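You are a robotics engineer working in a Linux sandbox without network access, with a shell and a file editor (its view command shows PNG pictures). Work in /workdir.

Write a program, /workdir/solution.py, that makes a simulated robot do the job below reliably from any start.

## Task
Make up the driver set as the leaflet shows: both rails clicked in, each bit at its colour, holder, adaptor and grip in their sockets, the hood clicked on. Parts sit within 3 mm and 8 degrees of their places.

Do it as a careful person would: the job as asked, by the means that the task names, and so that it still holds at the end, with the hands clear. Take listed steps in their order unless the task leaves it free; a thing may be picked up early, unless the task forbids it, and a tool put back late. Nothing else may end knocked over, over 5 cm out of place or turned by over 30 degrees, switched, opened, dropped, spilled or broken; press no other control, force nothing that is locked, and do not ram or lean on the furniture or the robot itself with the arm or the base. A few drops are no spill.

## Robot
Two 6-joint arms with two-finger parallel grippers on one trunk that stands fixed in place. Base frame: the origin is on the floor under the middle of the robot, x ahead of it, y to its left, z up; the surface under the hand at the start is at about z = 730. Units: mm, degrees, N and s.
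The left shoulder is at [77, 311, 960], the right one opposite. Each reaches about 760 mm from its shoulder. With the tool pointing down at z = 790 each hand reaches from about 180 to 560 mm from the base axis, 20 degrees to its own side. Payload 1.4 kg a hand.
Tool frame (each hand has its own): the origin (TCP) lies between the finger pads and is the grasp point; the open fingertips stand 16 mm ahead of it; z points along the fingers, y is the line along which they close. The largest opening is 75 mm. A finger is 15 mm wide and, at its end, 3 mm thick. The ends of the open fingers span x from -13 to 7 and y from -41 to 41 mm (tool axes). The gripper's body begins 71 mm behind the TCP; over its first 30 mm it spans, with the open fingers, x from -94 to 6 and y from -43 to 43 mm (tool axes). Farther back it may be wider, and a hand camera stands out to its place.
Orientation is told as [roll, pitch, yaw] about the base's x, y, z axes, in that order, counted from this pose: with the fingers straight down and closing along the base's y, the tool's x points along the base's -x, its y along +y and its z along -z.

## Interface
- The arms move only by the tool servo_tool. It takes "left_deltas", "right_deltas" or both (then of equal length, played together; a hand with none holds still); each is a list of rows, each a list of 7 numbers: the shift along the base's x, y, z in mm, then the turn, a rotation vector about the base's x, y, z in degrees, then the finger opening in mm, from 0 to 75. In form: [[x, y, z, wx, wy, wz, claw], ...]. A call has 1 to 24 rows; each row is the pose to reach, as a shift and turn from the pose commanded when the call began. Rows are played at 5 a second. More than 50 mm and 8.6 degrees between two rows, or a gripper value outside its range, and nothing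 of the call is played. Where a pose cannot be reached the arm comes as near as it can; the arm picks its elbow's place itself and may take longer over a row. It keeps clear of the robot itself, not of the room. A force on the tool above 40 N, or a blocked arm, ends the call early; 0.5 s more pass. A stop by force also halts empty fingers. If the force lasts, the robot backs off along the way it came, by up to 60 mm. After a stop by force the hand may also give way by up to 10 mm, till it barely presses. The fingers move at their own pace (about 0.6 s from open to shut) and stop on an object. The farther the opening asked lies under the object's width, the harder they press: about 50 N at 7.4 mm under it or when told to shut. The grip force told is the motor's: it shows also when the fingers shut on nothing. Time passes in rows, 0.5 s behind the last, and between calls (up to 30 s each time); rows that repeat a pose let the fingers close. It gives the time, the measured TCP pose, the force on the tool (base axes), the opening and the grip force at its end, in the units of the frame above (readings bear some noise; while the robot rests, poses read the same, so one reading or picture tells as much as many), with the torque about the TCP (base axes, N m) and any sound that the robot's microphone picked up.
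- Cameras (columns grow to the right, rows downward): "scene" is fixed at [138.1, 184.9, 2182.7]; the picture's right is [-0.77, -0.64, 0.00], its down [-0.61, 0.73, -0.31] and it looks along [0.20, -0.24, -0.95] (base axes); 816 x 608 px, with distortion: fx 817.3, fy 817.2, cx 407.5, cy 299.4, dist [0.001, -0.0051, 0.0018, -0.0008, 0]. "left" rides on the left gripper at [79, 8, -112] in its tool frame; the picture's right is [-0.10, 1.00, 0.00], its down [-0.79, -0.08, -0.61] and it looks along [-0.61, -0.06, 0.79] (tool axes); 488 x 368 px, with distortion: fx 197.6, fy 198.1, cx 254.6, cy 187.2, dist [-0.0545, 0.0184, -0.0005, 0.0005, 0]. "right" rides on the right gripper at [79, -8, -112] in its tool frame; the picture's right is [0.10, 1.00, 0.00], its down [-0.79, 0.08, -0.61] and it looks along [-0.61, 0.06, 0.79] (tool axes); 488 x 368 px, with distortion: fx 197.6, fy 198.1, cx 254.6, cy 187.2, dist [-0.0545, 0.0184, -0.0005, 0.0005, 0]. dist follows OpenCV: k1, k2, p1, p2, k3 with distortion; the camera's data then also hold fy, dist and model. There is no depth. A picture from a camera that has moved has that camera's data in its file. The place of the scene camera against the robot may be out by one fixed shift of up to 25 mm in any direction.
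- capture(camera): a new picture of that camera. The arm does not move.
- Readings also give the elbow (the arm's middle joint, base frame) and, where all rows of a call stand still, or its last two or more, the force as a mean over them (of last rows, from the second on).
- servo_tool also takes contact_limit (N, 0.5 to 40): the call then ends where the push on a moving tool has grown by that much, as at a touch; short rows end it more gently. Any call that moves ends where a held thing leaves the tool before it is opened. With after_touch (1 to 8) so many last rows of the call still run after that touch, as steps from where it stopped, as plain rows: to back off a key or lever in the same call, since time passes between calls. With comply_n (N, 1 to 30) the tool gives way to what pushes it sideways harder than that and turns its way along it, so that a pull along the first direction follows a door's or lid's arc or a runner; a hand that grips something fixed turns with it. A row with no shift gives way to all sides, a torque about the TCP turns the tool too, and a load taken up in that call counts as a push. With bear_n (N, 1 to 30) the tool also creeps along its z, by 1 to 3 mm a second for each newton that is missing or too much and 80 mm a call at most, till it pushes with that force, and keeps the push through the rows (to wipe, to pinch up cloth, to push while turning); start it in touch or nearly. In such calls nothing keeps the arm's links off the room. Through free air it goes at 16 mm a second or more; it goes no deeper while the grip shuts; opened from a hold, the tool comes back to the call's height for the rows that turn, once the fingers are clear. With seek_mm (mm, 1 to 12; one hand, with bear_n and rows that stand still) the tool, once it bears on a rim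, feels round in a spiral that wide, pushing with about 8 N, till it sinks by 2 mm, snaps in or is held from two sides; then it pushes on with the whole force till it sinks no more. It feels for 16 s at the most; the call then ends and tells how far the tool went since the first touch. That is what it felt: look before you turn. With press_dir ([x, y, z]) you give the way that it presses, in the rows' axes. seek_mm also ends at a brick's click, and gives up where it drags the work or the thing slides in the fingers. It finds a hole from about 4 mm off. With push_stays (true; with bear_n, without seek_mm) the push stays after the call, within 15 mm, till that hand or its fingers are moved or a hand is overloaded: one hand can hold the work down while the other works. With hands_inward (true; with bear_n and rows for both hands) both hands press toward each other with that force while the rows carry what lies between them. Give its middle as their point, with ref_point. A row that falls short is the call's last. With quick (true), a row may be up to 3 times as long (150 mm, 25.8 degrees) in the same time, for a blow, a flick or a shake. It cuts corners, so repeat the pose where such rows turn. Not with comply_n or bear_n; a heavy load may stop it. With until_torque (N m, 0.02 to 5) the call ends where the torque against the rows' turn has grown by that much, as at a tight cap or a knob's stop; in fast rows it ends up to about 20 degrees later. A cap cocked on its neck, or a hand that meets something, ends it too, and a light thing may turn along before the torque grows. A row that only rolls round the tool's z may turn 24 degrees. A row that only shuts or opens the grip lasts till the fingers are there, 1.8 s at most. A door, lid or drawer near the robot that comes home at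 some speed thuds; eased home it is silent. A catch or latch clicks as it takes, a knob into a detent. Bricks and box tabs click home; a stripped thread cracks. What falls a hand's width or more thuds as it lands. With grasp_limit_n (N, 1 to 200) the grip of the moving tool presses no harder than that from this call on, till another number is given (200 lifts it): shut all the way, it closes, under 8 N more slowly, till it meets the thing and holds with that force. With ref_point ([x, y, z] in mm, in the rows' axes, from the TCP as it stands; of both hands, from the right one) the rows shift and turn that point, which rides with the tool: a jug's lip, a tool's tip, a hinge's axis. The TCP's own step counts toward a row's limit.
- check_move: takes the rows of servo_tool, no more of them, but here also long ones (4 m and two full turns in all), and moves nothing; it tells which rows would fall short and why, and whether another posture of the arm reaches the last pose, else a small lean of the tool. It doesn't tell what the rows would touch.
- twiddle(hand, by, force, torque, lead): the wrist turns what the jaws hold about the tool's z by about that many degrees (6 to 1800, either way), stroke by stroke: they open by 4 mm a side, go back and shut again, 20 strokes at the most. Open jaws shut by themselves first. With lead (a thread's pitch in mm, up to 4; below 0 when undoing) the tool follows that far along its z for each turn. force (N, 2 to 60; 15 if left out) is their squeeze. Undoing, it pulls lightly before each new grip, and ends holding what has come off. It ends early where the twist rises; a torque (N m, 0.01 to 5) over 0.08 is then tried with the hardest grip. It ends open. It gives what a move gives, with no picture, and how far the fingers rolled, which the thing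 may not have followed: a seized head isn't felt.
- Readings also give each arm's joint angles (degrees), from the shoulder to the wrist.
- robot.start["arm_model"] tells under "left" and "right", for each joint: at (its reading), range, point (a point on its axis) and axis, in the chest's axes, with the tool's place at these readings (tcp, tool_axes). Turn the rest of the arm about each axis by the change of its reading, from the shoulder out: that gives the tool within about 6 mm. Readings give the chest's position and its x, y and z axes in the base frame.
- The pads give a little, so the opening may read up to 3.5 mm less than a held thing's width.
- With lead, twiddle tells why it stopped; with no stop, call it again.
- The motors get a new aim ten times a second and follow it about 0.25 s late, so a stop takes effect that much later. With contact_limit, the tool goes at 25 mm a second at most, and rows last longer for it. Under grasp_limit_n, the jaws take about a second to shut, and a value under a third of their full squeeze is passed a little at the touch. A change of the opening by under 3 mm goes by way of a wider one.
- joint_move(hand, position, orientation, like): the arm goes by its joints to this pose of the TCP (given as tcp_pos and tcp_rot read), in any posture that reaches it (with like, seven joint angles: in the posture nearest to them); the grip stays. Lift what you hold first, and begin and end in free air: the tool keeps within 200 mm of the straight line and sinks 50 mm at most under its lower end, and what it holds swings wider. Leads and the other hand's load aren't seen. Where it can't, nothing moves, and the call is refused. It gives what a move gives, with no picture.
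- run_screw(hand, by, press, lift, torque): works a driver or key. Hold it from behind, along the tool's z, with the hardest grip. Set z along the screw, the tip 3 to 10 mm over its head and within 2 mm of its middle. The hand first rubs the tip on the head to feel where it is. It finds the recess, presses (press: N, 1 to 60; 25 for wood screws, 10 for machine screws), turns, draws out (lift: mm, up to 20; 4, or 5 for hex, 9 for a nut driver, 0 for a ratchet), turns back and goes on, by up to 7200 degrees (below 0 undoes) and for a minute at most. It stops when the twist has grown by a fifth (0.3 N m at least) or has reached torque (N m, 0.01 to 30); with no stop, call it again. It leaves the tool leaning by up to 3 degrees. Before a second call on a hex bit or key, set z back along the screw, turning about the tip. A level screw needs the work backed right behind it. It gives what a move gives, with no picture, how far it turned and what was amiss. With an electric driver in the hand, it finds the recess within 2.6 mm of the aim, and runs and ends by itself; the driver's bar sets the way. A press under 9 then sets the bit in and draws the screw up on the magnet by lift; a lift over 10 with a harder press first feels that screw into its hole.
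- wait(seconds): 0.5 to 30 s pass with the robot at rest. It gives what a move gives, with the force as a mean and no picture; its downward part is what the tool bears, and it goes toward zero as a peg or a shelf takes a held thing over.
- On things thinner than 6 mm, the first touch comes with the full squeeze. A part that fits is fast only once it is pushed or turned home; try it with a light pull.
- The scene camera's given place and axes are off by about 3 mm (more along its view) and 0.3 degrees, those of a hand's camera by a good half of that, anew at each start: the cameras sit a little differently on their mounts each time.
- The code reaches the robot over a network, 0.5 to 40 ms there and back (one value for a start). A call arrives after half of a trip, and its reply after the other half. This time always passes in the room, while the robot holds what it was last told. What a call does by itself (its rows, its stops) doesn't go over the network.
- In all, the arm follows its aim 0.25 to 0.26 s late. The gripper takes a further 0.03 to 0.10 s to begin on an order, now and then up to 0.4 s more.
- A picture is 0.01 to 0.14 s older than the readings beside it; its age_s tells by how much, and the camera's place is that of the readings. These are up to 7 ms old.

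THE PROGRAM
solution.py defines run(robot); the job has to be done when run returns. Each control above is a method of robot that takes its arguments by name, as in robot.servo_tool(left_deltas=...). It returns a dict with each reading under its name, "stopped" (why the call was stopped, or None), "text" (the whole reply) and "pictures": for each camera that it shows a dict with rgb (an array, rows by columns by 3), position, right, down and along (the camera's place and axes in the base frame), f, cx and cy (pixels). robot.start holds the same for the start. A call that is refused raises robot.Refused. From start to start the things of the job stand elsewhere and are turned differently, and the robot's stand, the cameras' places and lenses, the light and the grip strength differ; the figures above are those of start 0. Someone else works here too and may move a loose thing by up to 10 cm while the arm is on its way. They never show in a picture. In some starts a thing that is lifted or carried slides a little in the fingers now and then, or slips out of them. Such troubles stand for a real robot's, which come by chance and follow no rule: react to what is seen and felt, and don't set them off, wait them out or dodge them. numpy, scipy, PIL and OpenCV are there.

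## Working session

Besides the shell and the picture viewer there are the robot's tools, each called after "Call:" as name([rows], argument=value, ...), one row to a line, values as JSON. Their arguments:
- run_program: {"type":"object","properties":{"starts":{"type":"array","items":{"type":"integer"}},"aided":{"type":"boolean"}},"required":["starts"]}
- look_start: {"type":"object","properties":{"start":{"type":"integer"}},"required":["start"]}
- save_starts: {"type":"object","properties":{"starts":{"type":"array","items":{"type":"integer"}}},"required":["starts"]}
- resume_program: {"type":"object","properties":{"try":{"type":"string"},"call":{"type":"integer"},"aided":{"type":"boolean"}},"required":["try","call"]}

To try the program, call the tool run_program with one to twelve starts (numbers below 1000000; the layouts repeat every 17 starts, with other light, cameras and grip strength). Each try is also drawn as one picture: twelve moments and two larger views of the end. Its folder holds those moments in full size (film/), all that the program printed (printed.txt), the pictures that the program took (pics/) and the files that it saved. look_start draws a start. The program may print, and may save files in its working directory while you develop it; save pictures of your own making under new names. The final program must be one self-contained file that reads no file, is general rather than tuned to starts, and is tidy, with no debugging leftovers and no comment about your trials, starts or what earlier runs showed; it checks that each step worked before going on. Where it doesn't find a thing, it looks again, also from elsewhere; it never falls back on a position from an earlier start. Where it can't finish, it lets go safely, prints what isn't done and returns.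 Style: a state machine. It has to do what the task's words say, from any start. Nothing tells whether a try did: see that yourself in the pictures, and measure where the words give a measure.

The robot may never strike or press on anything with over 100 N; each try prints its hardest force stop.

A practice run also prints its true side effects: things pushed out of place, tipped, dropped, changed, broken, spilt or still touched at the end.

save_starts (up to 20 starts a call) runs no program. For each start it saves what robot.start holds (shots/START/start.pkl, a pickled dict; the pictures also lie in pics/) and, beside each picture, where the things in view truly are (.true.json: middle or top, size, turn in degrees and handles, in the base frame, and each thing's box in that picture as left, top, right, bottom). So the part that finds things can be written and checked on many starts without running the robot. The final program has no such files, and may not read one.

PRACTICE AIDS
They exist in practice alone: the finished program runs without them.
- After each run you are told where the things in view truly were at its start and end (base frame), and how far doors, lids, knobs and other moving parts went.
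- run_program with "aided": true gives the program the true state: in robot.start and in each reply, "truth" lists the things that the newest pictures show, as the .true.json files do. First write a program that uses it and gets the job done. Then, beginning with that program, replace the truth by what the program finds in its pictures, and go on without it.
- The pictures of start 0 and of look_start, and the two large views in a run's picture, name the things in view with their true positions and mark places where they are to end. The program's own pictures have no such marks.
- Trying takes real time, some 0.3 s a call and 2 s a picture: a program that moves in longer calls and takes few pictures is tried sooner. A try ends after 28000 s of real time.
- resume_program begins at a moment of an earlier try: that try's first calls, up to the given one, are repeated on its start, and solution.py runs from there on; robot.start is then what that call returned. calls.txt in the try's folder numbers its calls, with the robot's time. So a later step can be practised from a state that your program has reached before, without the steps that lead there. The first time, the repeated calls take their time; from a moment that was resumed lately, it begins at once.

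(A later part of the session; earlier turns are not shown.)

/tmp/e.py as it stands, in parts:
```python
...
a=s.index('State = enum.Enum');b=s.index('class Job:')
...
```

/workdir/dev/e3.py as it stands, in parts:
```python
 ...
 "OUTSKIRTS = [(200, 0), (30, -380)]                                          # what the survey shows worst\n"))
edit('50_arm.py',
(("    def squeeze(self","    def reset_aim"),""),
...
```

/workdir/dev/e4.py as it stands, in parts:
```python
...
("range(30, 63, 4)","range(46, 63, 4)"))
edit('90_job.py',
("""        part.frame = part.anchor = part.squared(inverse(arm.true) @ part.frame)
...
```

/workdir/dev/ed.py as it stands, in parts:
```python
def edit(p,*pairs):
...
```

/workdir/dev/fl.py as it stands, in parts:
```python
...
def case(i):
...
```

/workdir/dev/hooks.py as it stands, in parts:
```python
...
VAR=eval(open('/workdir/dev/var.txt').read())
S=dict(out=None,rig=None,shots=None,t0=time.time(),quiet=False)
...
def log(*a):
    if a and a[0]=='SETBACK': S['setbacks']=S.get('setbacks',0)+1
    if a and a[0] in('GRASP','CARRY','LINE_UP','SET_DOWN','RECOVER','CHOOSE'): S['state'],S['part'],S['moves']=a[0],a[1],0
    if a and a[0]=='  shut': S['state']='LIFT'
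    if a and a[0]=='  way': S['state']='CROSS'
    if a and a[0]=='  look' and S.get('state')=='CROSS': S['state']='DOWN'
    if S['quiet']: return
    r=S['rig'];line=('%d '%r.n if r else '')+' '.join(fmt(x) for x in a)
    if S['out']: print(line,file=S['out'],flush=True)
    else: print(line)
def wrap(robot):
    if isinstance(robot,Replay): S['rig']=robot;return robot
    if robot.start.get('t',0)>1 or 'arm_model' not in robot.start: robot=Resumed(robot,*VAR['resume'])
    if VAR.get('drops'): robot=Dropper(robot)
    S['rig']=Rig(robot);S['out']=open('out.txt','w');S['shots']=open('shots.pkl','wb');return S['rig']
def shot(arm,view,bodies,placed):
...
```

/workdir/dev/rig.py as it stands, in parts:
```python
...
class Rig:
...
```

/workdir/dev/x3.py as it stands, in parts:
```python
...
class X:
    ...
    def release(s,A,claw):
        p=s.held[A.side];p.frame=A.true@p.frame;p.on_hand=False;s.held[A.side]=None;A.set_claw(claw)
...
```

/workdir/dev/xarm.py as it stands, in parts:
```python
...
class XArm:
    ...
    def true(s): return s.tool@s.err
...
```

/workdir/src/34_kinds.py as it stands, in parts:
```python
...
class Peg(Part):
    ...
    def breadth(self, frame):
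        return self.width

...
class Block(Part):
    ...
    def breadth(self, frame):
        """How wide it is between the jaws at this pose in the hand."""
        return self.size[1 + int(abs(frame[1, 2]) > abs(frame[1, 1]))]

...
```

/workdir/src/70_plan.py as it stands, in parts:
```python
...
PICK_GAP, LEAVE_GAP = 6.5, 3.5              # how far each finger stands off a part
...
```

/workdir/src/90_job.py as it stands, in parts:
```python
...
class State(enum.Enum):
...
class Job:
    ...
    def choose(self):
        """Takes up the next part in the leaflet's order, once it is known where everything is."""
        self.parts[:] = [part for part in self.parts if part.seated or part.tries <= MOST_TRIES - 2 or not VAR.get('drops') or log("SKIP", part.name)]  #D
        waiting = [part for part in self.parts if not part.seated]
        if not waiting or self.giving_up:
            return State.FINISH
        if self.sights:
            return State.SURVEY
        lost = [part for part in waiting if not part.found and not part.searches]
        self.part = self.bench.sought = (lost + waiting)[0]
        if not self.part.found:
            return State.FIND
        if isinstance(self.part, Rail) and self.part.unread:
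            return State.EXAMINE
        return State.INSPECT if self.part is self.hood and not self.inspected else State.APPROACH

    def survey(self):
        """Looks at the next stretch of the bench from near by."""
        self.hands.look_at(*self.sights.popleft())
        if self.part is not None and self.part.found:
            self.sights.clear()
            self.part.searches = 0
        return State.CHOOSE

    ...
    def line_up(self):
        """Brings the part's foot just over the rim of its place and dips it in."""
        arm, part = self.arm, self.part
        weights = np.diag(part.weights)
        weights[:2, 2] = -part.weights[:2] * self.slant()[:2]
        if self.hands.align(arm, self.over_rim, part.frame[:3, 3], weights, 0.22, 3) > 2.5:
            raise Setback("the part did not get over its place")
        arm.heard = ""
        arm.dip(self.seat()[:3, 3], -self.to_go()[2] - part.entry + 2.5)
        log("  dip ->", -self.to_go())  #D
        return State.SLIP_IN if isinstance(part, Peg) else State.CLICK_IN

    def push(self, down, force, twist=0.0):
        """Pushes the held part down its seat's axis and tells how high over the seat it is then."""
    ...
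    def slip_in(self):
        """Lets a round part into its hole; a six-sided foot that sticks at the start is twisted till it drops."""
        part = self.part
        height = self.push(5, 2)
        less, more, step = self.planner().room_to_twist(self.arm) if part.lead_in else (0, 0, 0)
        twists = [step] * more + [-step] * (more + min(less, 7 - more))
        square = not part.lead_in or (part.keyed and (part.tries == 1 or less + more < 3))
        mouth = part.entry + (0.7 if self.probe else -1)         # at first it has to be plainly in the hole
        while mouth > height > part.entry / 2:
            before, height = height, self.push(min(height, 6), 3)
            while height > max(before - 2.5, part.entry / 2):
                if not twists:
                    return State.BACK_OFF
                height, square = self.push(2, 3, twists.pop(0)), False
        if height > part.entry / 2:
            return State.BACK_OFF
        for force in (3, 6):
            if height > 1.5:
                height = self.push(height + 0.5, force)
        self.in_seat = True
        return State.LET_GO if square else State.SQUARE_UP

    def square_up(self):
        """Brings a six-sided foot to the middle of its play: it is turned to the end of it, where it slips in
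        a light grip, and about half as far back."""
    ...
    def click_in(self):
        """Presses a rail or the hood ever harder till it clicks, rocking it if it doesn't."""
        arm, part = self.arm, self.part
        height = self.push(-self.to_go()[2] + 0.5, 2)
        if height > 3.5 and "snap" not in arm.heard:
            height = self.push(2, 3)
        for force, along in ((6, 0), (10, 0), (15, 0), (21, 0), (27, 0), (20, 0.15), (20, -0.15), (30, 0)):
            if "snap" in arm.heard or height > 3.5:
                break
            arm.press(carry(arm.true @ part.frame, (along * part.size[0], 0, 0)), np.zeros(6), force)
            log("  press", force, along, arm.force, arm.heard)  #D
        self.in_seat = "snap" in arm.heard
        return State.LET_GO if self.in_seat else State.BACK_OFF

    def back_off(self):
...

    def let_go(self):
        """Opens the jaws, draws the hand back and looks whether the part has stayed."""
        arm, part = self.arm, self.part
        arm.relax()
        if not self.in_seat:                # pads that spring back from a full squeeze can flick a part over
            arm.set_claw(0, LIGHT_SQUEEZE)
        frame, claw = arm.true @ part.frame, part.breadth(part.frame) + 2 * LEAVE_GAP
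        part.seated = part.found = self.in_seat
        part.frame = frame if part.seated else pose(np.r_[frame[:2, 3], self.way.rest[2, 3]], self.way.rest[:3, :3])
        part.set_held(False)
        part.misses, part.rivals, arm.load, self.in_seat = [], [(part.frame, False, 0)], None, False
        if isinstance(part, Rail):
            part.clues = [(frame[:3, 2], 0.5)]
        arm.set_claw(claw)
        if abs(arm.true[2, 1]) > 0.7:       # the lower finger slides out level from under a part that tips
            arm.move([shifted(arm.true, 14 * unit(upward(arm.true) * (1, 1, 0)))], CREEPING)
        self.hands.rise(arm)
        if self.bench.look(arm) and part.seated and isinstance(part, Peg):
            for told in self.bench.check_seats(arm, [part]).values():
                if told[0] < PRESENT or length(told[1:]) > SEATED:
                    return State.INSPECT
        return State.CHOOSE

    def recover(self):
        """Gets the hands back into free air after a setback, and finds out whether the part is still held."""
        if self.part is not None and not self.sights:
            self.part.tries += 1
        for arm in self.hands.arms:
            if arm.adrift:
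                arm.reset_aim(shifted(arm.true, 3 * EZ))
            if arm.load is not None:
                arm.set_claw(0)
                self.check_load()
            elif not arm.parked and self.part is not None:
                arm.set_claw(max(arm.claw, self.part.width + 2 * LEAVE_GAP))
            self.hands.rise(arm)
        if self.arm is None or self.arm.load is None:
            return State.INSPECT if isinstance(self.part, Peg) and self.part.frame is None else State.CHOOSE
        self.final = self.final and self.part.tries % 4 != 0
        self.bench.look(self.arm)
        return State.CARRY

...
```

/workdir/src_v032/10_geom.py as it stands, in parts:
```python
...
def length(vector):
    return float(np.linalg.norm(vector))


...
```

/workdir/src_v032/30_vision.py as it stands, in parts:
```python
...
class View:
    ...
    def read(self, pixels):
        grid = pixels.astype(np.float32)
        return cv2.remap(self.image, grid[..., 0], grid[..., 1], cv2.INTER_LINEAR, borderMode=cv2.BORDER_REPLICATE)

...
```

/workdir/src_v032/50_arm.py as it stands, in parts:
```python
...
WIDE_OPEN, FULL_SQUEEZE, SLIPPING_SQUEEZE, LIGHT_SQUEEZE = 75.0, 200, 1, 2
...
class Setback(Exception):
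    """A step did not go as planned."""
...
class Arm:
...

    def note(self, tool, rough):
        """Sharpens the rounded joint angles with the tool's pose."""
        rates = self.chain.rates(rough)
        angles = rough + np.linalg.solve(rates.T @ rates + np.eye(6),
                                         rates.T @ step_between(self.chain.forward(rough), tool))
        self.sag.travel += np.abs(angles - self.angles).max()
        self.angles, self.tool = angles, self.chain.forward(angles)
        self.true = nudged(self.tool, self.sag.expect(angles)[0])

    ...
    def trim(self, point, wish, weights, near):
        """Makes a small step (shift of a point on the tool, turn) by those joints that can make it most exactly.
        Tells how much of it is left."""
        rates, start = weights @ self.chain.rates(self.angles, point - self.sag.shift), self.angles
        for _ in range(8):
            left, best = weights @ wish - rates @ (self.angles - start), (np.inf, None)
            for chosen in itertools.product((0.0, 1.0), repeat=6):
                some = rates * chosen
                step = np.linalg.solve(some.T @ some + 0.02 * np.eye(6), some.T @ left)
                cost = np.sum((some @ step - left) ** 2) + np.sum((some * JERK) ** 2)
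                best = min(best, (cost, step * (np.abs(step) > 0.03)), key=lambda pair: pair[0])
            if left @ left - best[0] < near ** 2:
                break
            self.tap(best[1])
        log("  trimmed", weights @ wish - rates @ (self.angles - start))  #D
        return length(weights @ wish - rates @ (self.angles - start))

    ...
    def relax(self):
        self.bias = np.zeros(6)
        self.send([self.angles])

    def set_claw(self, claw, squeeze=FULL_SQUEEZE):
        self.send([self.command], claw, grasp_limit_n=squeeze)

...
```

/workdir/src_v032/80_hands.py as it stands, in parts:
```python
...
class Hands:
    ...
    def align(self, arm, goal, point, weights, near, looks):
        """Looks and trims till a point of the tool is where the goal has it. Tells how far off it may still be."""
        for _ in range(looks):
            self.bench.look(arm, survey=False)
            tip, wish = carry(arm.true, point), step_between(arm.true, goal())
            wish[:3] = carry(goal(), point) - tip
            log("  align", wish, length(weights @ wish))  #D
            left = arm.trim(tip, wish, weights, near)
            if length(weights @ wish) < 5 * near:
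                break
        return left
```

```bash
cd /workdir; cat src/34_kinds.py; cat src/70_plan.py
```

```text
# ---------------------------------------------------------------------------------------------
# The parts: how each kind can lie, be held and go into its place.
# ---------------------------------------------------------------------------------------------

# How a held part can have slid: how far down, across and swinging, and the handicap of that guess.
SHIFTED, SUNK, SWUNG = ((2, 2, 2), 0), ((6, 0.1, 0.1), 0), ((8, 0.2, 5), 0.02)


def jaws_at(point, axes, drop):
    """The tool's pose when its pads hold a point and their lowest corner is that far below it."""
    x, _, z = -upward(pose(axes=axes)) @ axes
    pad = 4.4 * x
    return pose(point - axes @ (pad, 0, (TIP * z + TIP_HALF * abs(x) - drop - pad * x) / z), axes)


class Grasps:
    """Ways to hold a part: the tool's pose on it, the jaws' width, a cost, whether the part may be seated
    so, and whether this is one of the plain ways that are reckoned with for taking it anew."""

    def __init__(self, rows):
        self.rows = list(rows)
        self.tools, self.widths, self.costs, self.final, self.plain = (np.array(column) for column in zip(*self.rows))

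    def only(self, chosen):
        return Grasps(itertools.compress(self.rows, chosen))


class Part(Body):
    """A loose thing. In the case its foot goes to seat, passing the rim of its place at the height entry."""

    def __init__(self, name, shape, seat, entry):
        super().__init__(shape, None)
        self.name, self.seat, self.entry = name, pose(seat, turn(-90 * EZ)), entry
        self.middle, self.span = np.array([0, 0, shape.cloud[:, 2].max() / 2]), np.ptp(shape.cloud[:, 0])
        self.found = self.seated = self.askew = self.keyed = self.racked = False
        self.anchor = self.rail = self.lead_in = self.lost_at = self.lead = None
        self.misses, self.rivals, self.refuted, self.holes, self.cramped = [], [], [], [], []
        self.tries = self.searches = self.finds = self.strokes = self.false_alarms = 0
        self.free_shape = self.held_shape = self.outline = shape
        self.slides = [[SUNK]]
        self.sweeps = [(300, 7, 12)]        # how its edges are sought near its colours: poses, shift, turn

    @property
    def centre(self):
        return carry(self.frame, self.middle)

    @property
    def last_place(self):
        return self.lost_at if self.frame is None else self.centre

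    def in_holes(self, board):
        """Its poses in the holes of the board that are meant for it."""
        return [board.frame @ pose(hole + (0,), self.seat[:3, :3]) for hole in self.holes]

    def refuted_at(self, centre):
        """Whether the jaws have told that what stands there is something else."""
        return any(length(centre - place) < 8 for place in self.refuted)

    def set_held(self, held):
        self.on_hand, self.shape = held, self.held_shape if held else self.free_shape

    def held_by(self, tool, final):
        """The grasp that the jaws end in when they shut at this pose on the part."""
        frame = self.squared(inverse(tool))
        return inverse(frame), self.breadth(frame), 0.0, final, False


class Peg(Part):
    """A round part that is held at its waist. A six-sided foot goes in by its lead_in at any turn, and can turn
    by its slack to either side once it is in."""

    def __init__(self, name, shape, seat, entry, width, waist, lead_in=None, slack=None):
        super().__init__(name, shape, seat, entry)
        self.width, self.waist, self.lead_in, self.slack = width, waist, lead_in, slack
        self.weights = np.array([1, 1, 0.25, 0.25, 0.25, 0.12 if lead_in else 0.02])
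        self.lying, self.reverse = pose((-waist, 0, width / 2), turn(90 * EY)), pose((0, 0, 2 * waist), turn(180 * EX))
        self.rests = [(np.eye(4), [0]), (self.lying, range(0, 360, 10))]

    def resting_play(self, frame, shift, spin):
        return np.array([shift, shift, 0.1, 0.3, 0.3, 0.01 if frame[2, 2] > 0.9 else spin])

    def doubles(self, frame):
        """This resting pose and those that look much like it."""
        return [frame] if frame[2, 2] > 0.9 else [frame, frame @ self.reverse]

    def lie(self):
        """Where it is best taken hold of, and the way of its length."""
        return carry(self.frame, self.waist * EZ), self.frame[:3, 2]

    def breadth(self, frame):
        return self.width

    def seats(self):
        """Turns about its axis at which it may go in."""
        return level_poses([(0, 0, 0)], range(0, 360, 60 if self.keyed else 20))

    def stages(self):
        """Poses in which it can rest, each with a pose from which it comes to rest so when it is let go."""
        return [(np.eye(4), np.eye(4)), (self.lying, self.lying)]

    def grasps(self):
        rows, radius = [], self.width / 2
        for heading, lean, drop in lattice(range(0, 360, 15), (-10, 0, 10, 20, 30, 40, 50), (9.5, 5.5)):
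            tool = jaws_at((0, 0, self.waist), tool_axes(heading, lean), drop)
            rows.append((tool, self.width, 0.8 * (drop < 7), lean >= 0, drop > 7))
        for heading, lean, tilt, floor in lattice((0, 180), (-37, -33, -29, -25, -15, 0, 15, 25, 33, 38),
                                                  (0, 15, -15), (0.5, 2.8)):
            drop = (radius - floor - (radius + TIP_THICK) * abs(np.sin(np.radians(tilt)))) / np.cos(np.radians(tilt))
            if drop > 2.4:
                tool = jaws_at((0, 0, radius), turn(EX * tilt) @ tool_axes(heading, lean), drop)
                rows.append((inverse(self.lying) @ tool, self.width, 0.5 + max(5 - drop, 0), False, tilt == 0))
        return Grasps(rows)

    def squared(self, frame):
        """A pose in the hand, made such as the shut jaws leave it."""
        waist, axis = carry(frame, (0, 0, self.waist)), frame[:3, 2]
        axes = turn(np.degrees(np.cross(axis, unit(axis * (1, 0, 1))))) @ frame[:3, :3]
        return pose(waist * (1, 0, 1) - axes[:, 2] * self.waist, axes)


class Block(Part):
    """A long box that is held across its width. floor: how far above its foot the fingers have to end."""

    def __init__(self, name, shape, seat, entry, size, floor, rolls=(0,)):
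        super().__init__(name, shape, seat, entry)
        self.size, self.width, self.floor = size, size[1], floor
        self.weights = np.array([1, 0.8, 0.25, size[0] / 250, 0.3, size[0] / 140])
        self.rolls, self.faces = rolls, [self.rolled(roll) for roll in rolls]
        self.slides = [[SHIFTED, SUNK, SWUNG, ((8, 2.2, 7), 0.05)]]
        self.rests = [(face, np.arange(0, 360, 500 / size[0])) for face in self.faces[::2]]

    def rolled(self, angle):
        """Its pose on a floor when it is rolled about its length."""
        cos, sin = np.abs(turn(EX * angle)[1:, 1])
        axes = turn(EX * angle)
        return pose(EZ * (self.size[1] * sin + self.size[2] * cos) / 2 - axes @ self.middle, axes)

    def resting_play(self, frame, shift, spin):
        return np.array([shift, shift, 0.1, 0.1, 0.1, spin * 50 / self.size[0]])

    def doubles(self, frame):
        """This resting pose and those that look much like it."""
        frames = np.array([frame @ pose(self.middle, turn(EX * roll)) @ pose(-self.middle) for roll in self.rolls])
        lows = carry_each(frames, self.shape.cloud)[..., 2].min(1)
        return shifted(frames, np.outer(lows[0] - lows, EZ))

    def lie(self):
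        return self.centre, self.frame[:3, 0]

    def like_before(self, frame):
        """Of this pose and the same turned end for end, the one that is more like the last."""
        return frame if self.frame is None or frame[:3, 0] @ self.frame[:3, 0] > 0 else frame @ self.seats()[1]

    def breadth(self, frame):
        """How wide it is between the jaws at this pose in the hand."""
        return self.size[1 + int(abs(frame[1, 2]) > abs(frame[1, 1]))]

    def seats(self):
        return level_poses([(0, 0, 0)], (0, 180))

    def stages(self):
        return [(face, face) for face in self.faces]

    def grasps(self):
        rows, leans = [], (-12, 0, 10, 20, 28, 35) + (41,) * (self.size[2] < 30)
        for face in self.faces:
            upright = face is self.faces[0]
            wide, high = self.size[1:] if abs(face[2, 2]) > 0.5 else self.size[:0:-1]
            level = {self.floor: 0.0, max(high - 26, 3.0): 0.0} if upright else {3.0: 0.0, high - 6.0: 0.7}
            for tilt in (0, 8, -8, 15, -15, 21, -21, 26, -26, 29, -29, 32, -32, 35, -35, 38, -38):
                cos, sin, side = np.cos(np.radians(tilt)), np.sin(np.radians(tilt)), np.copysign(0.5, tilt)
                ends = level if tilt == 0 else {max(high - (wide * abs(sin) + 11) / cos - 2, 0.4): 1.0}
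                for (floor, cost), heading, lean, along in itertools.product(
                        ends.items(), (0, 180), leans, (0, 9, -9, 18, -18, 33, -33)):
                    near = np.array([along, -side * wide, floor + TIP_THICK * abs(sin)])
                    rise = high - near[2]
                    width, overlap = wide * cos + rise * abs(sin), rise * cos - wide * abs(sin)
                    if overlap > 1.0 and width < 69:
                        tipped = turn(EX * tilt)
                        point = near + tipped @ (0, side * width, 4)
                        tool = jaws_at(point, tipped @ tool_axes(heading, lean), 4)
                        final = upright and tilt == 0 and floor >= self.floor
                        risk = (along / 24) ** 2 + (wide * sin) ** 2 / 20 + 200 / overlap ** 3 + 5 * (abs(tilt) > 18)
                        rows.append((inverse(face) @ tool, width, cost + risk, final and abs(along) < 20,
                                     tilt == 0 and abs(along) in (0, 18 * final)))
        return Grasps(rows)

    def squared(self, frame):
        """A pose in the hand, made such as the shut jaws leave it. Sloping jaws roll it about its lower edge."""
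        across = frame[:3, 1 + int(abs(frame[1, 2]) > abs(frame[1, 1]))]
        roll = angle_between(across, EY * across[1])
        axes = turn(unit(np.cross(across, EY * across[1])) * roll) @ frame[:3, :3]
        corners = lattice([0], (-0.5, 0.5), (-0.5, 0.5)) * self.size * (roll > 6)
        pivot = max(corners, key=lambda corner: abs(frame[1, :3] @ corner) + 0.01 * frame[2, :3] @ corner)
        middle = carry(frame, self.middle + pivot) - axes @ pivot
        return pose(middle * (1, 0, 1) - axes @ self.middle, axes)


class Rail(Block):
    """It can lie on any long face. Only its holes tell which: clues are votes on the way that they face."""

    ROW = lattice(range(-33, 34, 11), [0], [14])            # its holes and the flats between them

    def __init__(self, y):
        super().__init__("rail", rail_shape(), (RAIL_X, y, PLATE), 5.1, (88, 16, 14), 7.7, (0, 180, 90, -90))
        self.clues, self.sweeps = [], [(1800, (34, 17), 14), (150, 3, 4)]
        self.slides = [[SHIFTED], [SUNK], [((8, 1.1, 7), 0.05)]]
        self.outline = Shape(self.shape.pieces[:1])

    def votes(self, frames):
        ways, votes = np.reshape([way for way, _ in self.clues], (-1, 3)), [vote for _, vote in self.clues]
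        agreement = np.array(frames)[:, :3, 2] @ ways.T
        return np.where(agreement > 0.4, agreement, 0) @ votes

    @property
    def unread(self):
        """Whether it is still open which way its holes face."""
        votes = self.votes(self.doubles(self.frame))
        return votes.max() <= 0 and np.count_nonzero(votes) < 2

    def turn_right(self, allowed=lambda frame: True):
        """Of the allowed poses that look alike, takes on the one that fits the clues best."""
        frames = list(filter(allowed, self.doubles(self.frame))) or [self.frame]
        self.frame = frames[self.votes(frames).clip(-1, 9).argmax()]

    def stages(self):
        """It can also be let go on an edge, to tip over."""
        tips = (0, 34), (0, -34), (90, 28), (-90, -28)
        return super().stages() + [(self.rolled(roll), self.rolled(roll + lean)) for roll, lean in tips]


def set_of_parts():
    """The parts in the leaflet's order."""
    parts = [Rail(47), Rail(-47)]
    for number, (name, colours) in enumerate(COLOURS.items()):
        bit = Peg(name + " bit", bit_shape(colours), (RAIL_X, BIT_PLACES[name], 8), 12, 12, 31, 3, 16)
        bit.rail, bit.held_shape, bit.holes, bit.racked = parts[number // 4], held_bit_shape(colours), RACK_HOLES, True
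        parts.append(bit)
    holder = Peg("holder", holder_shape(), (SOCKET_X, 60, PLATE), 13, 12, 38, 2, 19)
    adaptor = Peg("adaptor", adaptor_shape(), (SOCKET_X, 0, PLATE), 13, 13, 29, 2, 19)
    holder.holes, holder.racked, adaptor.holes = STAND_HOLES, True, STAND_HOLES
    return parts + [holder, adaptor, Peg("grip", grip_shape(), (SOCKET_X, -60, PLATE), 11.6, 20, 26),
                    Block("hood", hood_shape(), (LIP_X, 0, PLATE), 6.2, (200, 58, 60), 34.0)]


# ---------------------------------------------------------------------------------------------
# Planning: which hand takes a part how, and where it is put down if it has to be taken anew.
# ---------------------------------------------------------------------------------------------

PICK_GAP, LEAVE_GAP = 6.5, 3.5              # how far each finger stands off a part
TIGHT_GAP = 1.5                             # what will do at the seat for a grasp that has turned out a little off
DETOUR, DEAD_END = 6.0, 200.0               # the cost of putting a part down, and of not getting on from there
DRAWING, HOOK = 5.0, 6.0                    # the cost of drawing a part nearer, and how deep fingers hook behind it
TWIST = 8.0                                 # the step by which a part is turned in its hole
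NEAREST_FLOOR = 290.0                       # nothing is put down nearer to the robot than this

Way = collections.namedtuple("Way", "cost arm grasp release rest")     # rest is None if it ends in the seat


class Planner:
    """Plans for one part among the things as they stand now."""

    def __init__(self, bench, arms, part):
        self.bench, self.arms, self.part = bench, arms, part
        self.relief = bench.relief(without=part)

    def costs(self, arm, frames, grasps, gap):
        """How awkward it is to hold the part at each frame (rows) by each grasp (columns)."""
        tools = frames[:, None] @ grasps.tools
        out = np.full(tools.shape[:2], np.inf)
        rows, columns = np.nonzero(tools[..., 2, 2] < -0.35)
        tools = tools[rows, columns]
        room = arm.solve(tools)[1] if len(tools) else np.zeros(0)
        rows, columns, tools, room = (values[room > 0] for values in (rows, columns, tools, room))
        lean = np.degrees(np.arctan2(-tools[:, 2, 0], -tools[:, 2, 2]))
        cost = 5 * (1 - room / 42).clip(0) ** 2 + 8 * (1 - room / 13).clip(0) ** 2 + ((lean - 18) / 28) ** 2
        for some in np.array_split(np.arange(len(tools)), len(tools) // 3000 + 1):
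            points = hand_at(opened(tools[some], gap), np.minimum(grasps.widths[columns[some]] + 2 * gap, WIDE_OPEN))
            free = ~self.relief.touches(points, HAND_GRADES).any(1)
            some, near = some[free], self.relief.touches(points[free], HAND_GRADES + 1).sum(1)
            out[rows[some], columns[some]] = cost[some] + 0.5 * np.sqrt(near)
        return out

    def seat_costs(self, arm, grasps, gaps=(LEAVE_GAP,)):
        """The seats (rows) by each grasp. A foot whose turn is not known needs room to be twisted."""
        seats = self.bench.seat_of(self.part) @ self.part.seats()
        out = np.full((len(seats), len(grasps.rows)), np.inf)
        if grasps.final.any():
            out[:, grasps.final] = np.min([self.costs(arm, seats, grasps.only(grasps.final), gap)
                                           + 1.5 * (LEAVE_GAP - gap) for gap in gaps], axis=0)
        if self.part.lead_in and not self.part.keyed:
            out = 0.6 * out + 0.4 * np.maximum(np.roll(out, 1, 0), np.roll(out, -1, 0))
        return out

    def floors(self, rest):
        """Level poses on open ground at which the part has room to rest like this."""
        outline = carry(rest, self.part.shape.cloud)[:, :2]
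        low, high = outline.min(0) - 8, outline.max(0) + 8
        spots = lattice(range(-170, 171, 34), range(-340, 341, 40), [0])
        spots[spots[:, 0] < BOARD_X[0], 2] = -BOARD_THICK
        for place in self.part.cramped[-3:]:
            spots = spots[np.linalg.norm(carry(self.bench.board.frame, spots) - place, axis=1) > 60]
        frames = self.bench.board.frame @ level_poses(spots, range(0, 360, 30))
        patch = lattice(*(np.linspace(a, b, int((b - a) / 5) + 2) for a, b in zip(low, high)), [0])
        rise = self.relief.under(carry_each(frames, patch)) - frames[:, 2:3, 3]
        frames = frames[(np.abs(rise) < 1).all(1) & (frames[:, 0, 3] > NEAREST_FLOOR)]
        central = self.bench.on_board(0, 0) * (0.8, 0.5, 1)
        return frames[np.argsort(np.linalg.norm(frames[:, :3, 3] - central, axis=1), kind="stable")[:420]]

    def detours(self, firsts, stages, regrasps):
        """Poses to let the part go at, how it rests then, and for each arm's grasps the cost of all that follows."""
        floors = [self.floors(rest) for rest, _ in stages]
        rests, releases = (np.concatenate([floor @ stage[k] for floor, stage in zip(floors, stages)]) for k in (0, 1))
        releases = shifted(releases, EZ)
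        extra = DETOUR + 4 * np.abs(rests - releases)[:, :3, :3].max((1, 2))
        plain = self.part.grasps.only(self.part.grasps.plain)
        takes = {arm: self.costs(arm, rests, plain, PICK_GAP) + plain.costs for arm in self.arms}
        puts = {arm: self.costs(arm, releases, plain, LEAVE_GAP) for arm in self.arms if regrasps > 1}
        ahead = {arm: self.seat_costs(arm, plain).min(0) for arm in self.arms}
        for _ in range(regrasps):
            left = extra + np.min([(takes[arm] + ahead[arm]).min(1, initial=DEAD_END) for arm in self.arms], axis=0)
            ahead = {arm: np.minimum(ahead[arm], (puts[arm] + left[:, None]).min(0)) for arm in puts}
        return releases, rests, {arm: self.costs(arm, releases, grasps, LEAVE_GAP) + left[:, None]
                                 for arm, grasps in firsts.items()}

    def best_way(self, firsts, spent, stages):
        """The cheapest way into the seat that begins with one of these grasps."""
        best, level = None, [stage for stage in stages if stage[0][2, 2] > 0.9] or stages
        for regrasps, good_enough in ((0, DETOUR + 5), (1, 2 * DETOUR + 14), (3, 0)):
            if regrasps:
                releases, rests, tables = self.detours(firsts, level if regrasps == 1 else stages, regrasps)
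            else:
                releases = self.bench.seat_of(self.part) @ self.part.seats()
                gaps = (LEAVE_GAP, TIGHT_GAP) if self.part.on_hand else (LEAVE_GAP,)
                rests, tables = [None] * len(releases), {arm: self.seat_costs(arm, firsts[arm], gaps) for arm in firsts}
            for arm, table in tables.items():
                total = table + spent[arm]
                if total.min(initial=np.inf) < (best.cost if best else np.inf):
                    row, column = np.unravel_index(total.argmin(), total.shape)
                    best = Way(total.min(), arm, column, releases[row], rests[row])
            if best and best.cost < good_enough:
                break
        return best

    def pick(self):
        """The arm and the grasp with which to take the part from where it rests, if there are any."""
        grasps, choices, firsts, spent = self.part.grasps, {}, {}, {}
        for arm in self.arms:
            cost = self.costs(arm, self.part.frame[None], grasps, PICK_GAP)[0] + grasps.costs + arm.parked * 0.7
            for side, tool in self.part.misses:
                cost += 3 * (side == arm.side) * (np.abs(grasps.tools - tool)[:, :3, :3].max((1, 2)) < 0.25)
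            chosen = np.isfinite(cost) & (np.argsort(np.argsort(cost)) < 200)
            if chosen.any():
                choices[arm], spent[arm] = grasps.only(chosen).rows, cost[chosen]
                firsts[arm] = Grasps(self.part.held_by(row[0], row[3]) for row in choices[arm])
        way = self.best_way(firsts, spent, self.part.stages()) if firsts else None
        self.way = way  #D
        return way and (way.arm, choices[way.arm][way.grasp])

    def pick_costs(self, frames):
        """How awkward it is at best to take the part from each of these poses."""
        grasps = self.part.grasps
        return np.min([(self.costs(arm, frames, grasps, PICK_GAP) + grasps.costs).min(1) for arm in self.arms], axis=0)

    def stroke(self):
        """How shut fingers, hooked behind a lying part, draw it to where it is far easier to take:
        the arm, its pose on the part and the shift."""
        part, best = self.part, None
        hold, along = part.lie()
        if part.askew or abs(along[2]) > 0.5:
            return None
        bar = self.pick_costs(part.frame[None])[0] + 2 * len(part.misses) - DRAWING * (1 + part.strokes)
        skin, across = carry(part.frame, part.shape.skin), unit(np.cross(along, EZ))
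        away = across * np.sign(across[0])
        edge = np.r_[hold[:2], skin[:, 2].max()] + away * ((skin - hold) @ away).max()

        def is_free(shift):
            under = self.relief.under(np.vstack([part.centre, skin]) + np.linspace(0, shift, 40)[:, None])
            return np.abs(np.r_[under[:, 0], under.max()] - skin[:, 2].min()).max() < 2

        shifts = np.array(list(filter(is_free, -np.outer((10, 16, 25, 45, 70, 95, 120), away))) if bar > 2 else [])
        if not len(shifts):
            return None
        paths = shifted(np.tile(part.frame, (5, len(shifts), 1, 1)), np.linspace(0 * shifts, shifts, 5))
        ahead = self.pick_costs(paths[-1]) + np.linalg.norm(shifts, axis=1) / 70
        for arm, lean, roll in itertools.product(self.arms, range(46, 63, 4), (90, -90)):
            axes, tip = tool_axes(azimuth(away), lean, roll), edge + away * (HOOK * np.tan(np.radians(lean)) + 3)
            tool = pose(tip - HOOK * EZ - axes @ (0, -np.sign(axes[2, 1]) * TIP_THICK, TIP), axes)
            touch = Grasps([(inverse(part.frame) @ tool, 0.0, 0.0, False, False)])
            on_the_way = self.costs(arm, np.concatenate(paths), touch, 0.0).reshape(5, -1).max(0)
            total = ahead + 0.3 * on_the_way + (lean / 45) ** 2
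            if total.min() < bar:
                bar, best = total.min(), (arm, touch.tools[0], shifts[total.argmin()])
        return best

    def delivery(self, arm, final):
        """Where to take the part that this arm holds. If all else fails, it is laid down as it hangs."""
        part, hanging = self.part, pose(axes=(arm.true @ self.part.frame)[:3, :3])
        firsts = {arm: Grasps([(inverse(part.frame), part.breadth(part.frame), 0.0, final, False)])}
        hand = hand_at(hanging @ firsts[arm].tools, [arm.opening + 2 * LEAVE_GAP])[0] - 4 * EZ
        hanging[2, 3] = -np.vstack([hand, carry(hanging, part.shape.cloud)])[:, 2].min()
        return (self.best_way(firsts, {arm: 0.0}, part.stages())
                or self.best_way(firsts, {arm: 0.0}, [(hanging, hanging)]))

    def room_to_twist(self, arm):
        """By how many steps the held part can be twisted in its hole the one way and the other, and a step of the
        way with more room."""
        frame, angles = arm.true @ self.part.frame, TWIST * np.arange(1, 8)
        grasp = Grasps([(inverse(self.part.frame), self.part.width, 0.0, True, False)])
        rooms = []
        for sense in (1, -1):
            frames = frame @ level_poses([(0, 0, 0)], sense * angles)
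            rooms.append((int(np.cumprod(np.isfinite(self.costs(arm, frames, grasp, 0.0)[:, 0])).sum()), sense))
        (less, _), (more, sense) = sorted(rooms)
        return less, more, TWIST * sense
```

```bash
. /workdir/dev/env.sh; cp -r ../src ../src_v033; python3 - <<'E'
from ed import edit
edit('50_arm.py',
('''    def note(self, tool, rough):
''','''    @property
    def clicked(self):
        """Whether the rail or hood in this hand has clicked in. To lift it then would lift the case."""
        return isinstance(self.load, Block) and "snap" in self.heard

    def note(self, tool, rough):
'''),
('''            if left @ left - best[0] < near ** 2:
''','''            if left @ left - best[0] < near ** 2 or self.clicked:
'''))
edit('80_hands.py',
('''            if length(weights @ wish) < 5 * near:
''','''            if length(weights @ wish) < 5 * near or arm.clicked:
'''))
edit('34_kinds.py',
('''        self.found = self.seated = self.askew = self.keyed = self.racked = False
''','''        self.found = self.seated = self.askew = self.keyed = self.racked = self.press_home = False
'''))
edit('90_job.py',
('''        waiting = [part for part in self.parts if not part.seated]
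        if not waiting or self.giving_up:
''','''        self.heed_catches()
        waiting = [part for part in self.parts if not part.seated]
        if not waiting or self.giving_up:
'''),
('''    def survey(self):
''','''    def heed_catches(self):
        """A catch that has popped open has to be pressed home again: the hood's, or a rail's by its last bit."""
        if any("pop" in arm.heard for arm in self.hands.arms):
            last_bits = {part.rail: part for part in self.parts if part.rail is not None}
            for part in [self.hood] if self.hood.seated else last_bits.values():
                part.seated, part.press_home = False, True
        for arm in self.hands.arms:
            arm.heard = ""

    def survey(self):
'''),
('''        if self.hands.align(arm, self.over_rim, part.frame[:3, 3], weights, 0.22, 3) > 2.5:
            raise Setback("the part did not get over its place")
        arm.heard = ""
''','''        left = self.hands.align(arm, self.over_rim, part.frame[:3, 3], weights, 0.22, 3)
        if arm.clicked:
            return State.CLICK_IN
        if left > 2.5:
            raise Setback("the part did not get over its place")
'''),
('''                height = self.push(height + 0.5, force)
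        self.in_seat = True
''','''                height = self.push(height + 0.5, force)
        for force in (10, 15, 21):
            if part.press_home and "snap" not in self.arm.heard:
                self.push(0, force)
        self.in_seat = True
'''),
('''        if height > 3.5 and "snap" not in arm.heard:
''','''        if height > 3.5 and not arm.clicked:
'''),
('''            if "snap" in arm.heard or height > 3.5:
''','''            if arm.clicked or height > 3.5:
'''),
('''        self.in_seat = "snap" in arm.heard
        return State.LET_GO if self.in_seat else State.BACK_OFF
''','''        return State.LET_GO if arm.clicked else State.BACK_OFF
'''),
('''    def let_go(self):
        """Opens the jaws, draws the hand back and looks whether the part has stayed."""
        arm, part = self.arm, self.part
        arm.relax()
        if not self.in_seat:                # pads that spring back from a full squeeze can flick a part over
            arm.set_claw(0, LIGHT_SQUEEZE)
        frame, claw = arm.true @ part.frame, part.breadth(part.frame) + 2 * LEAVE_GAP
        part.seated = part.found = self.in_seat
''','''    def release(self):
        """Opens the jaws and notes where the part is left."""
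        arm, part, seated = self.arm, self.part, self.in_seat or self.arm.clicked
        arm.relax()
        if not seated:                      # pads that spring back from a full squeeze can flick a part over
            arm.set_claw(0, LIGHT_SQUEEZE)
        frame, claw = arm.true @ part.frame, part.breadth(part.frame) + 2 * LEAVE_GAP
        part.seated = part.found = seated
'''),
('''        arm.set_claw(claw)
        if abs(arm.true[2, 1]) > 0.7: ''','''        arm.set_claw(claw)

    def let_go(self):
        """Releases the part, draws the hand back and looks whether the part has stayed."""
        arm, part = self.arm, self.part
        self.release()
        if abs(arm.true[2, 1]) > 0.7: '''),
('''        for arm in self.hands.arms:
            if arm.adrift:
''','''        for arm in self.hands.arms:
            if arm.clicked:
                self.release()
            if arm.adrift:
'''))
E
cd /workdir; python3 build.py; grep -n "in_seat\|heard" src/*.py
```

```text
2632 lines
src/50_arm.py:78:        self.angles, self.heard = self.chain.zero, ""
src/50_arm.py:90:        self.heard += str(reply.get("heard", ""))
src/50_arm.py:96:        return isinstance(self.load, Block) and "snap" in self.heard
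src/50_arm.py:245:        self.heard += str(reply.get("heard", ""))
src/90_job.py:52:        self.final = self.inspected = self.in_seat = False
src/90_job.py:107:        if any("pop" in arm.heard for arm in self.hands.arms):
src/90_job.py:112:            arm.heard = ""
src/90_job.py:310:        log("  push", down, force, twist, "->", -self.to_go(), arm.force, arm.heard)  #D
src/90_job.py:333:            if part.press_home and "snap" not in self.arm.heard:
src/90_job.py:335:        self.in_seat = True
src/90_job.py:360:            log("  press", force, along, arm.force, arm.heard)  #D
src/90_job.py:392:        arm, part, seated = self.arm, self.part, self.in_seat or self.arm.clicked
src/90_job.py:400:        part.misses, part.rivals, arm.load, self.in_seat = [], [(part.frame, False, 0)], None, False
```

```bash
. /workdir/dev/env.sh; python3 - <<'E'
from ed import edit
edit('90_job.py',
('''        self.final = self.inspected = self.in_seat = False
''','''        self.final = self.inspected = False
'''),
('''        self.in_seat = True
        return State.LET_GO if square''','''        return State.LET_GO if square'''),
('''        arm, part, seated = self.arm, self.part, self.in_seat or self.arm.clicked
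''','''        arm, part, seated = self.arm, self.part, self.way.rest is None
'''),
('''        part.misses, part.rivals, arm.load, self.in_seat = [], [(part.frame, False, 0)], None, False
''','''        part.misses, part.rivals, arm.load = [], [(part.frame, False, 0)], None
'''))
s=open('hooks.py').read()
if 'class Popper' not in s:
    s=s.replace("    S['rig']=Rig(robot)","    if VAR.get('pop'): robot=Popper(robot)\n    S['rig']=Rig(robot)")
    s=s.replace("    if a and a[0]=='  shut'","    if a and a[0]=='LET_GO': S['letgo']=a[1]\n    if a and a[0]=='  shut'")
    s+='''
class Popper:
    "fakes a pop at the letting go of some parts"
    def __init__(s,robot): s.robot=robot;s.start=robot.start;s.Refused=robot.Refused;s.todo=list(VAR['pop'])
    def __getattr__(s,name):
        if name.startswith('__'): raise AttributeError(name)
        def call(**kw):
            o=getattr(s.robot,name)(**kw)
            if S.get('letgo') in s.todo:
                s.todo.remove(S['letgo']);o=dict(o);o['heard']='pop';log('FAKE POP')
            return o
        return call
'''
    open('hooks.py','w').write(s)
E
echo "dict(resume=('042_start177',65),pop=['holder'])" > var.txt; cd /workdir; python3 build.py; sed -n 385,440p src/90_job.py
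```

```text
2631 lines
        low = carry(arm.true @ part.frame, part.shape.cloud)[:, 2].min() - self.bench.ground.under(self.way.rest[:3, 3])
        arm.press(arm.true[:3, 3], (0, 0, -low - 0.5, 0, 0, 0), 1)
        return State.LET_GO

    def release(self):
        """Opens the jaws and notes where the part is left."""
        arm, part, seated = self.arm, self.part, self.way.rest is None
        arm.relax()
        if not seated:                      # pads that spring back from a full squeeze can flick a part over
            arm.set_claw(0, LIGHT_SQUEEZE)
        frame, claw = arm.true @ part.frame, part.breadth(part.frame) + 2 * LEAVE_GAP
        part.seated = part.found = seated
        part.frame = frame if part.seated else pose(np.r_[frame[:2, 3], self.way.rest[2, 3]], self.way.rest[:3, :3])
        part.set_held(False)
        part.misses, part.rivals, arm.load = [], [(part.frame, False, 0)], None
        if isinstance(part, Rail):
            part.clues = [(frame[:3, 2], 0.5)]
        arm.set_claw(claw)

    def let_go(self):
        """Releases the part, draws the hand back and looks whether the part has stayed."""
        arm, part = self.arm, self.part
        self.release()
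        if abs(arm.true[2, 1]) > 0.7:       # the lower finger slides out level from under a part that tips
            arm.move([shifted(arm.true, 14 * unit(upward(arm.true) * (1, 1, 0)))], CREEPING)
        self.hands.rise(arm)
        if self.bench.look(arm) and part.seated and isinstance(part, Peg):
            for told in self.bench.check_seats(arm, [part]).values():
                if told[0] < PRESENT or length(told[1:]) > SEATED:
                    return State.INSPECT
        return State.CHOOSE

    def recover(self):
        """Gets the hands back into free air after a setback, and finds out whether the part is still held."""
        if self.part is not None and not self.sights:
            self.part.tries += 1
        for arm in self.hands.arms:
            if arm.clicked:
                self.release()
            if arm.adrift:
                arm.reset_aim(shifted(arm.true, 3 * EZ))
            if arm.load is not None:
                arm.set_claw(0)
                self.check_load()
            elif not arm.parked and self.part is not None:
                arm.set_claw(max(arm.claw, self.part.width + 2 * LEAVE_GAP))
            self.hands.rise(arm)
        if self.arm is None or self.arm.load is None:
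            return State.INSPECT if isinstance(self.part, Peg) and self.part.frame is None else State.CHOOSE
        self.final = self.final and self.part.tries % 4 != 0
        self.bench.look(self.arm)
        return State.CARRY

    def inspect(self):
        """Looks the set over from three places. What is missing or stands proud has to be done again; a part that
        has slipped may have fallen into its seat."""
```

Call:
resume_program(try="042_start177", call=65, aided=true)

```text
start 177: the program ran to its end; ended at 965 s after 572 calls; force stops 0; side effects: none; picture: runs/043_start177/film.png
truly, at the start (base frame, mm): red collar bit middle [510.0, 280.0, 765.0], turned -90.0 degrees; orange collar bit middle [450.0, 240.0, 765.0], turned -90.0 degrees; yellow collar bit middle [510.0, 200.0, 765.0], turned -90.0 degrees; green collar bit middle [450.0, 320.0, 765.0], turned -90.0 degrees; blue collar bit middle [450.0, 200.0, 765.0], turned -90.0 degrees; purple collar bit middle [510.0, 240.0, 765.0], turned -90.0 degrees; pink collar bit middle [450.0, 280.0, 765.0], turned -90.0 degrees; white collar bit middle [510.0, 320.0, 765.0], turned -90.0 degrees; silver bit holder middle [435.0, -215.0, 767.0], turned -90.0 degrees; gold socket adaptor middle [413.0, -173.0, 762.0], turned -117.0 degrees; stubby grip middle [438.0, -410.0, 740.0], turned -2.0 degrees; bit rail middle [644.0, 75.0, 747.0], turned 66.0 degrees; bit rail middle [620.0, -106.0, 747.0], turned 58.0 degrees; clear hood middle [587.0, -283.0, 770.0], turned -46.0 degrees; driver case middle [470.0, 20.0, 749.0], turned -90.0 degrees; driver set board middle [510.0, 20.0, 742.0], turned -90.0 degrees
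truly, at the end (base frame, mm): red collar bit middle [476.0, 100.0, 773.0], turned 89.0 degrees; orange collar bit middle [476.0, 78.0, 773.0], turned -91.0 degrees; yellow collar bit middle [477.0, 56.0, 773.0], turned 150.0 degrees; green collar bit middle [476.0, 34.0, 773.0], turned -91.0 degrees; blue collar bit middle [476.0, 6.0, 773.0], turned -91.0 degrees; purple collar bit middle [476.0, -16.0, 773.0], turned -90.0 degrees; pink collar bit middle [476.0, -38.0, 773.0], turned -92.0 degrees; white collar bit middle [476.0, -60.0, 773.0], turned -91.0 degrees; silver bit holder middle [452.0, 80.0, 773.0], turned 30.0 degrees; gold socket adaptor middle [452.0, 20.0, 768.0], turned -31.0 degrees; stubby grip middle [452.0, -40.0, 771.0], turned -83.0 degrees; bit rail middle [476.0, 67.0, 753.0], turned 90.0 degrees; bit rail middle [476.0, -27.0, 753.0], turned 90.0 degrees; clear hood middle [464.0, 20.0, 776.0], turned 90.0 degrees; blue plug middle [458.0, 722.0, 736.0], turned -90.0 degrees
The set is made up.
```

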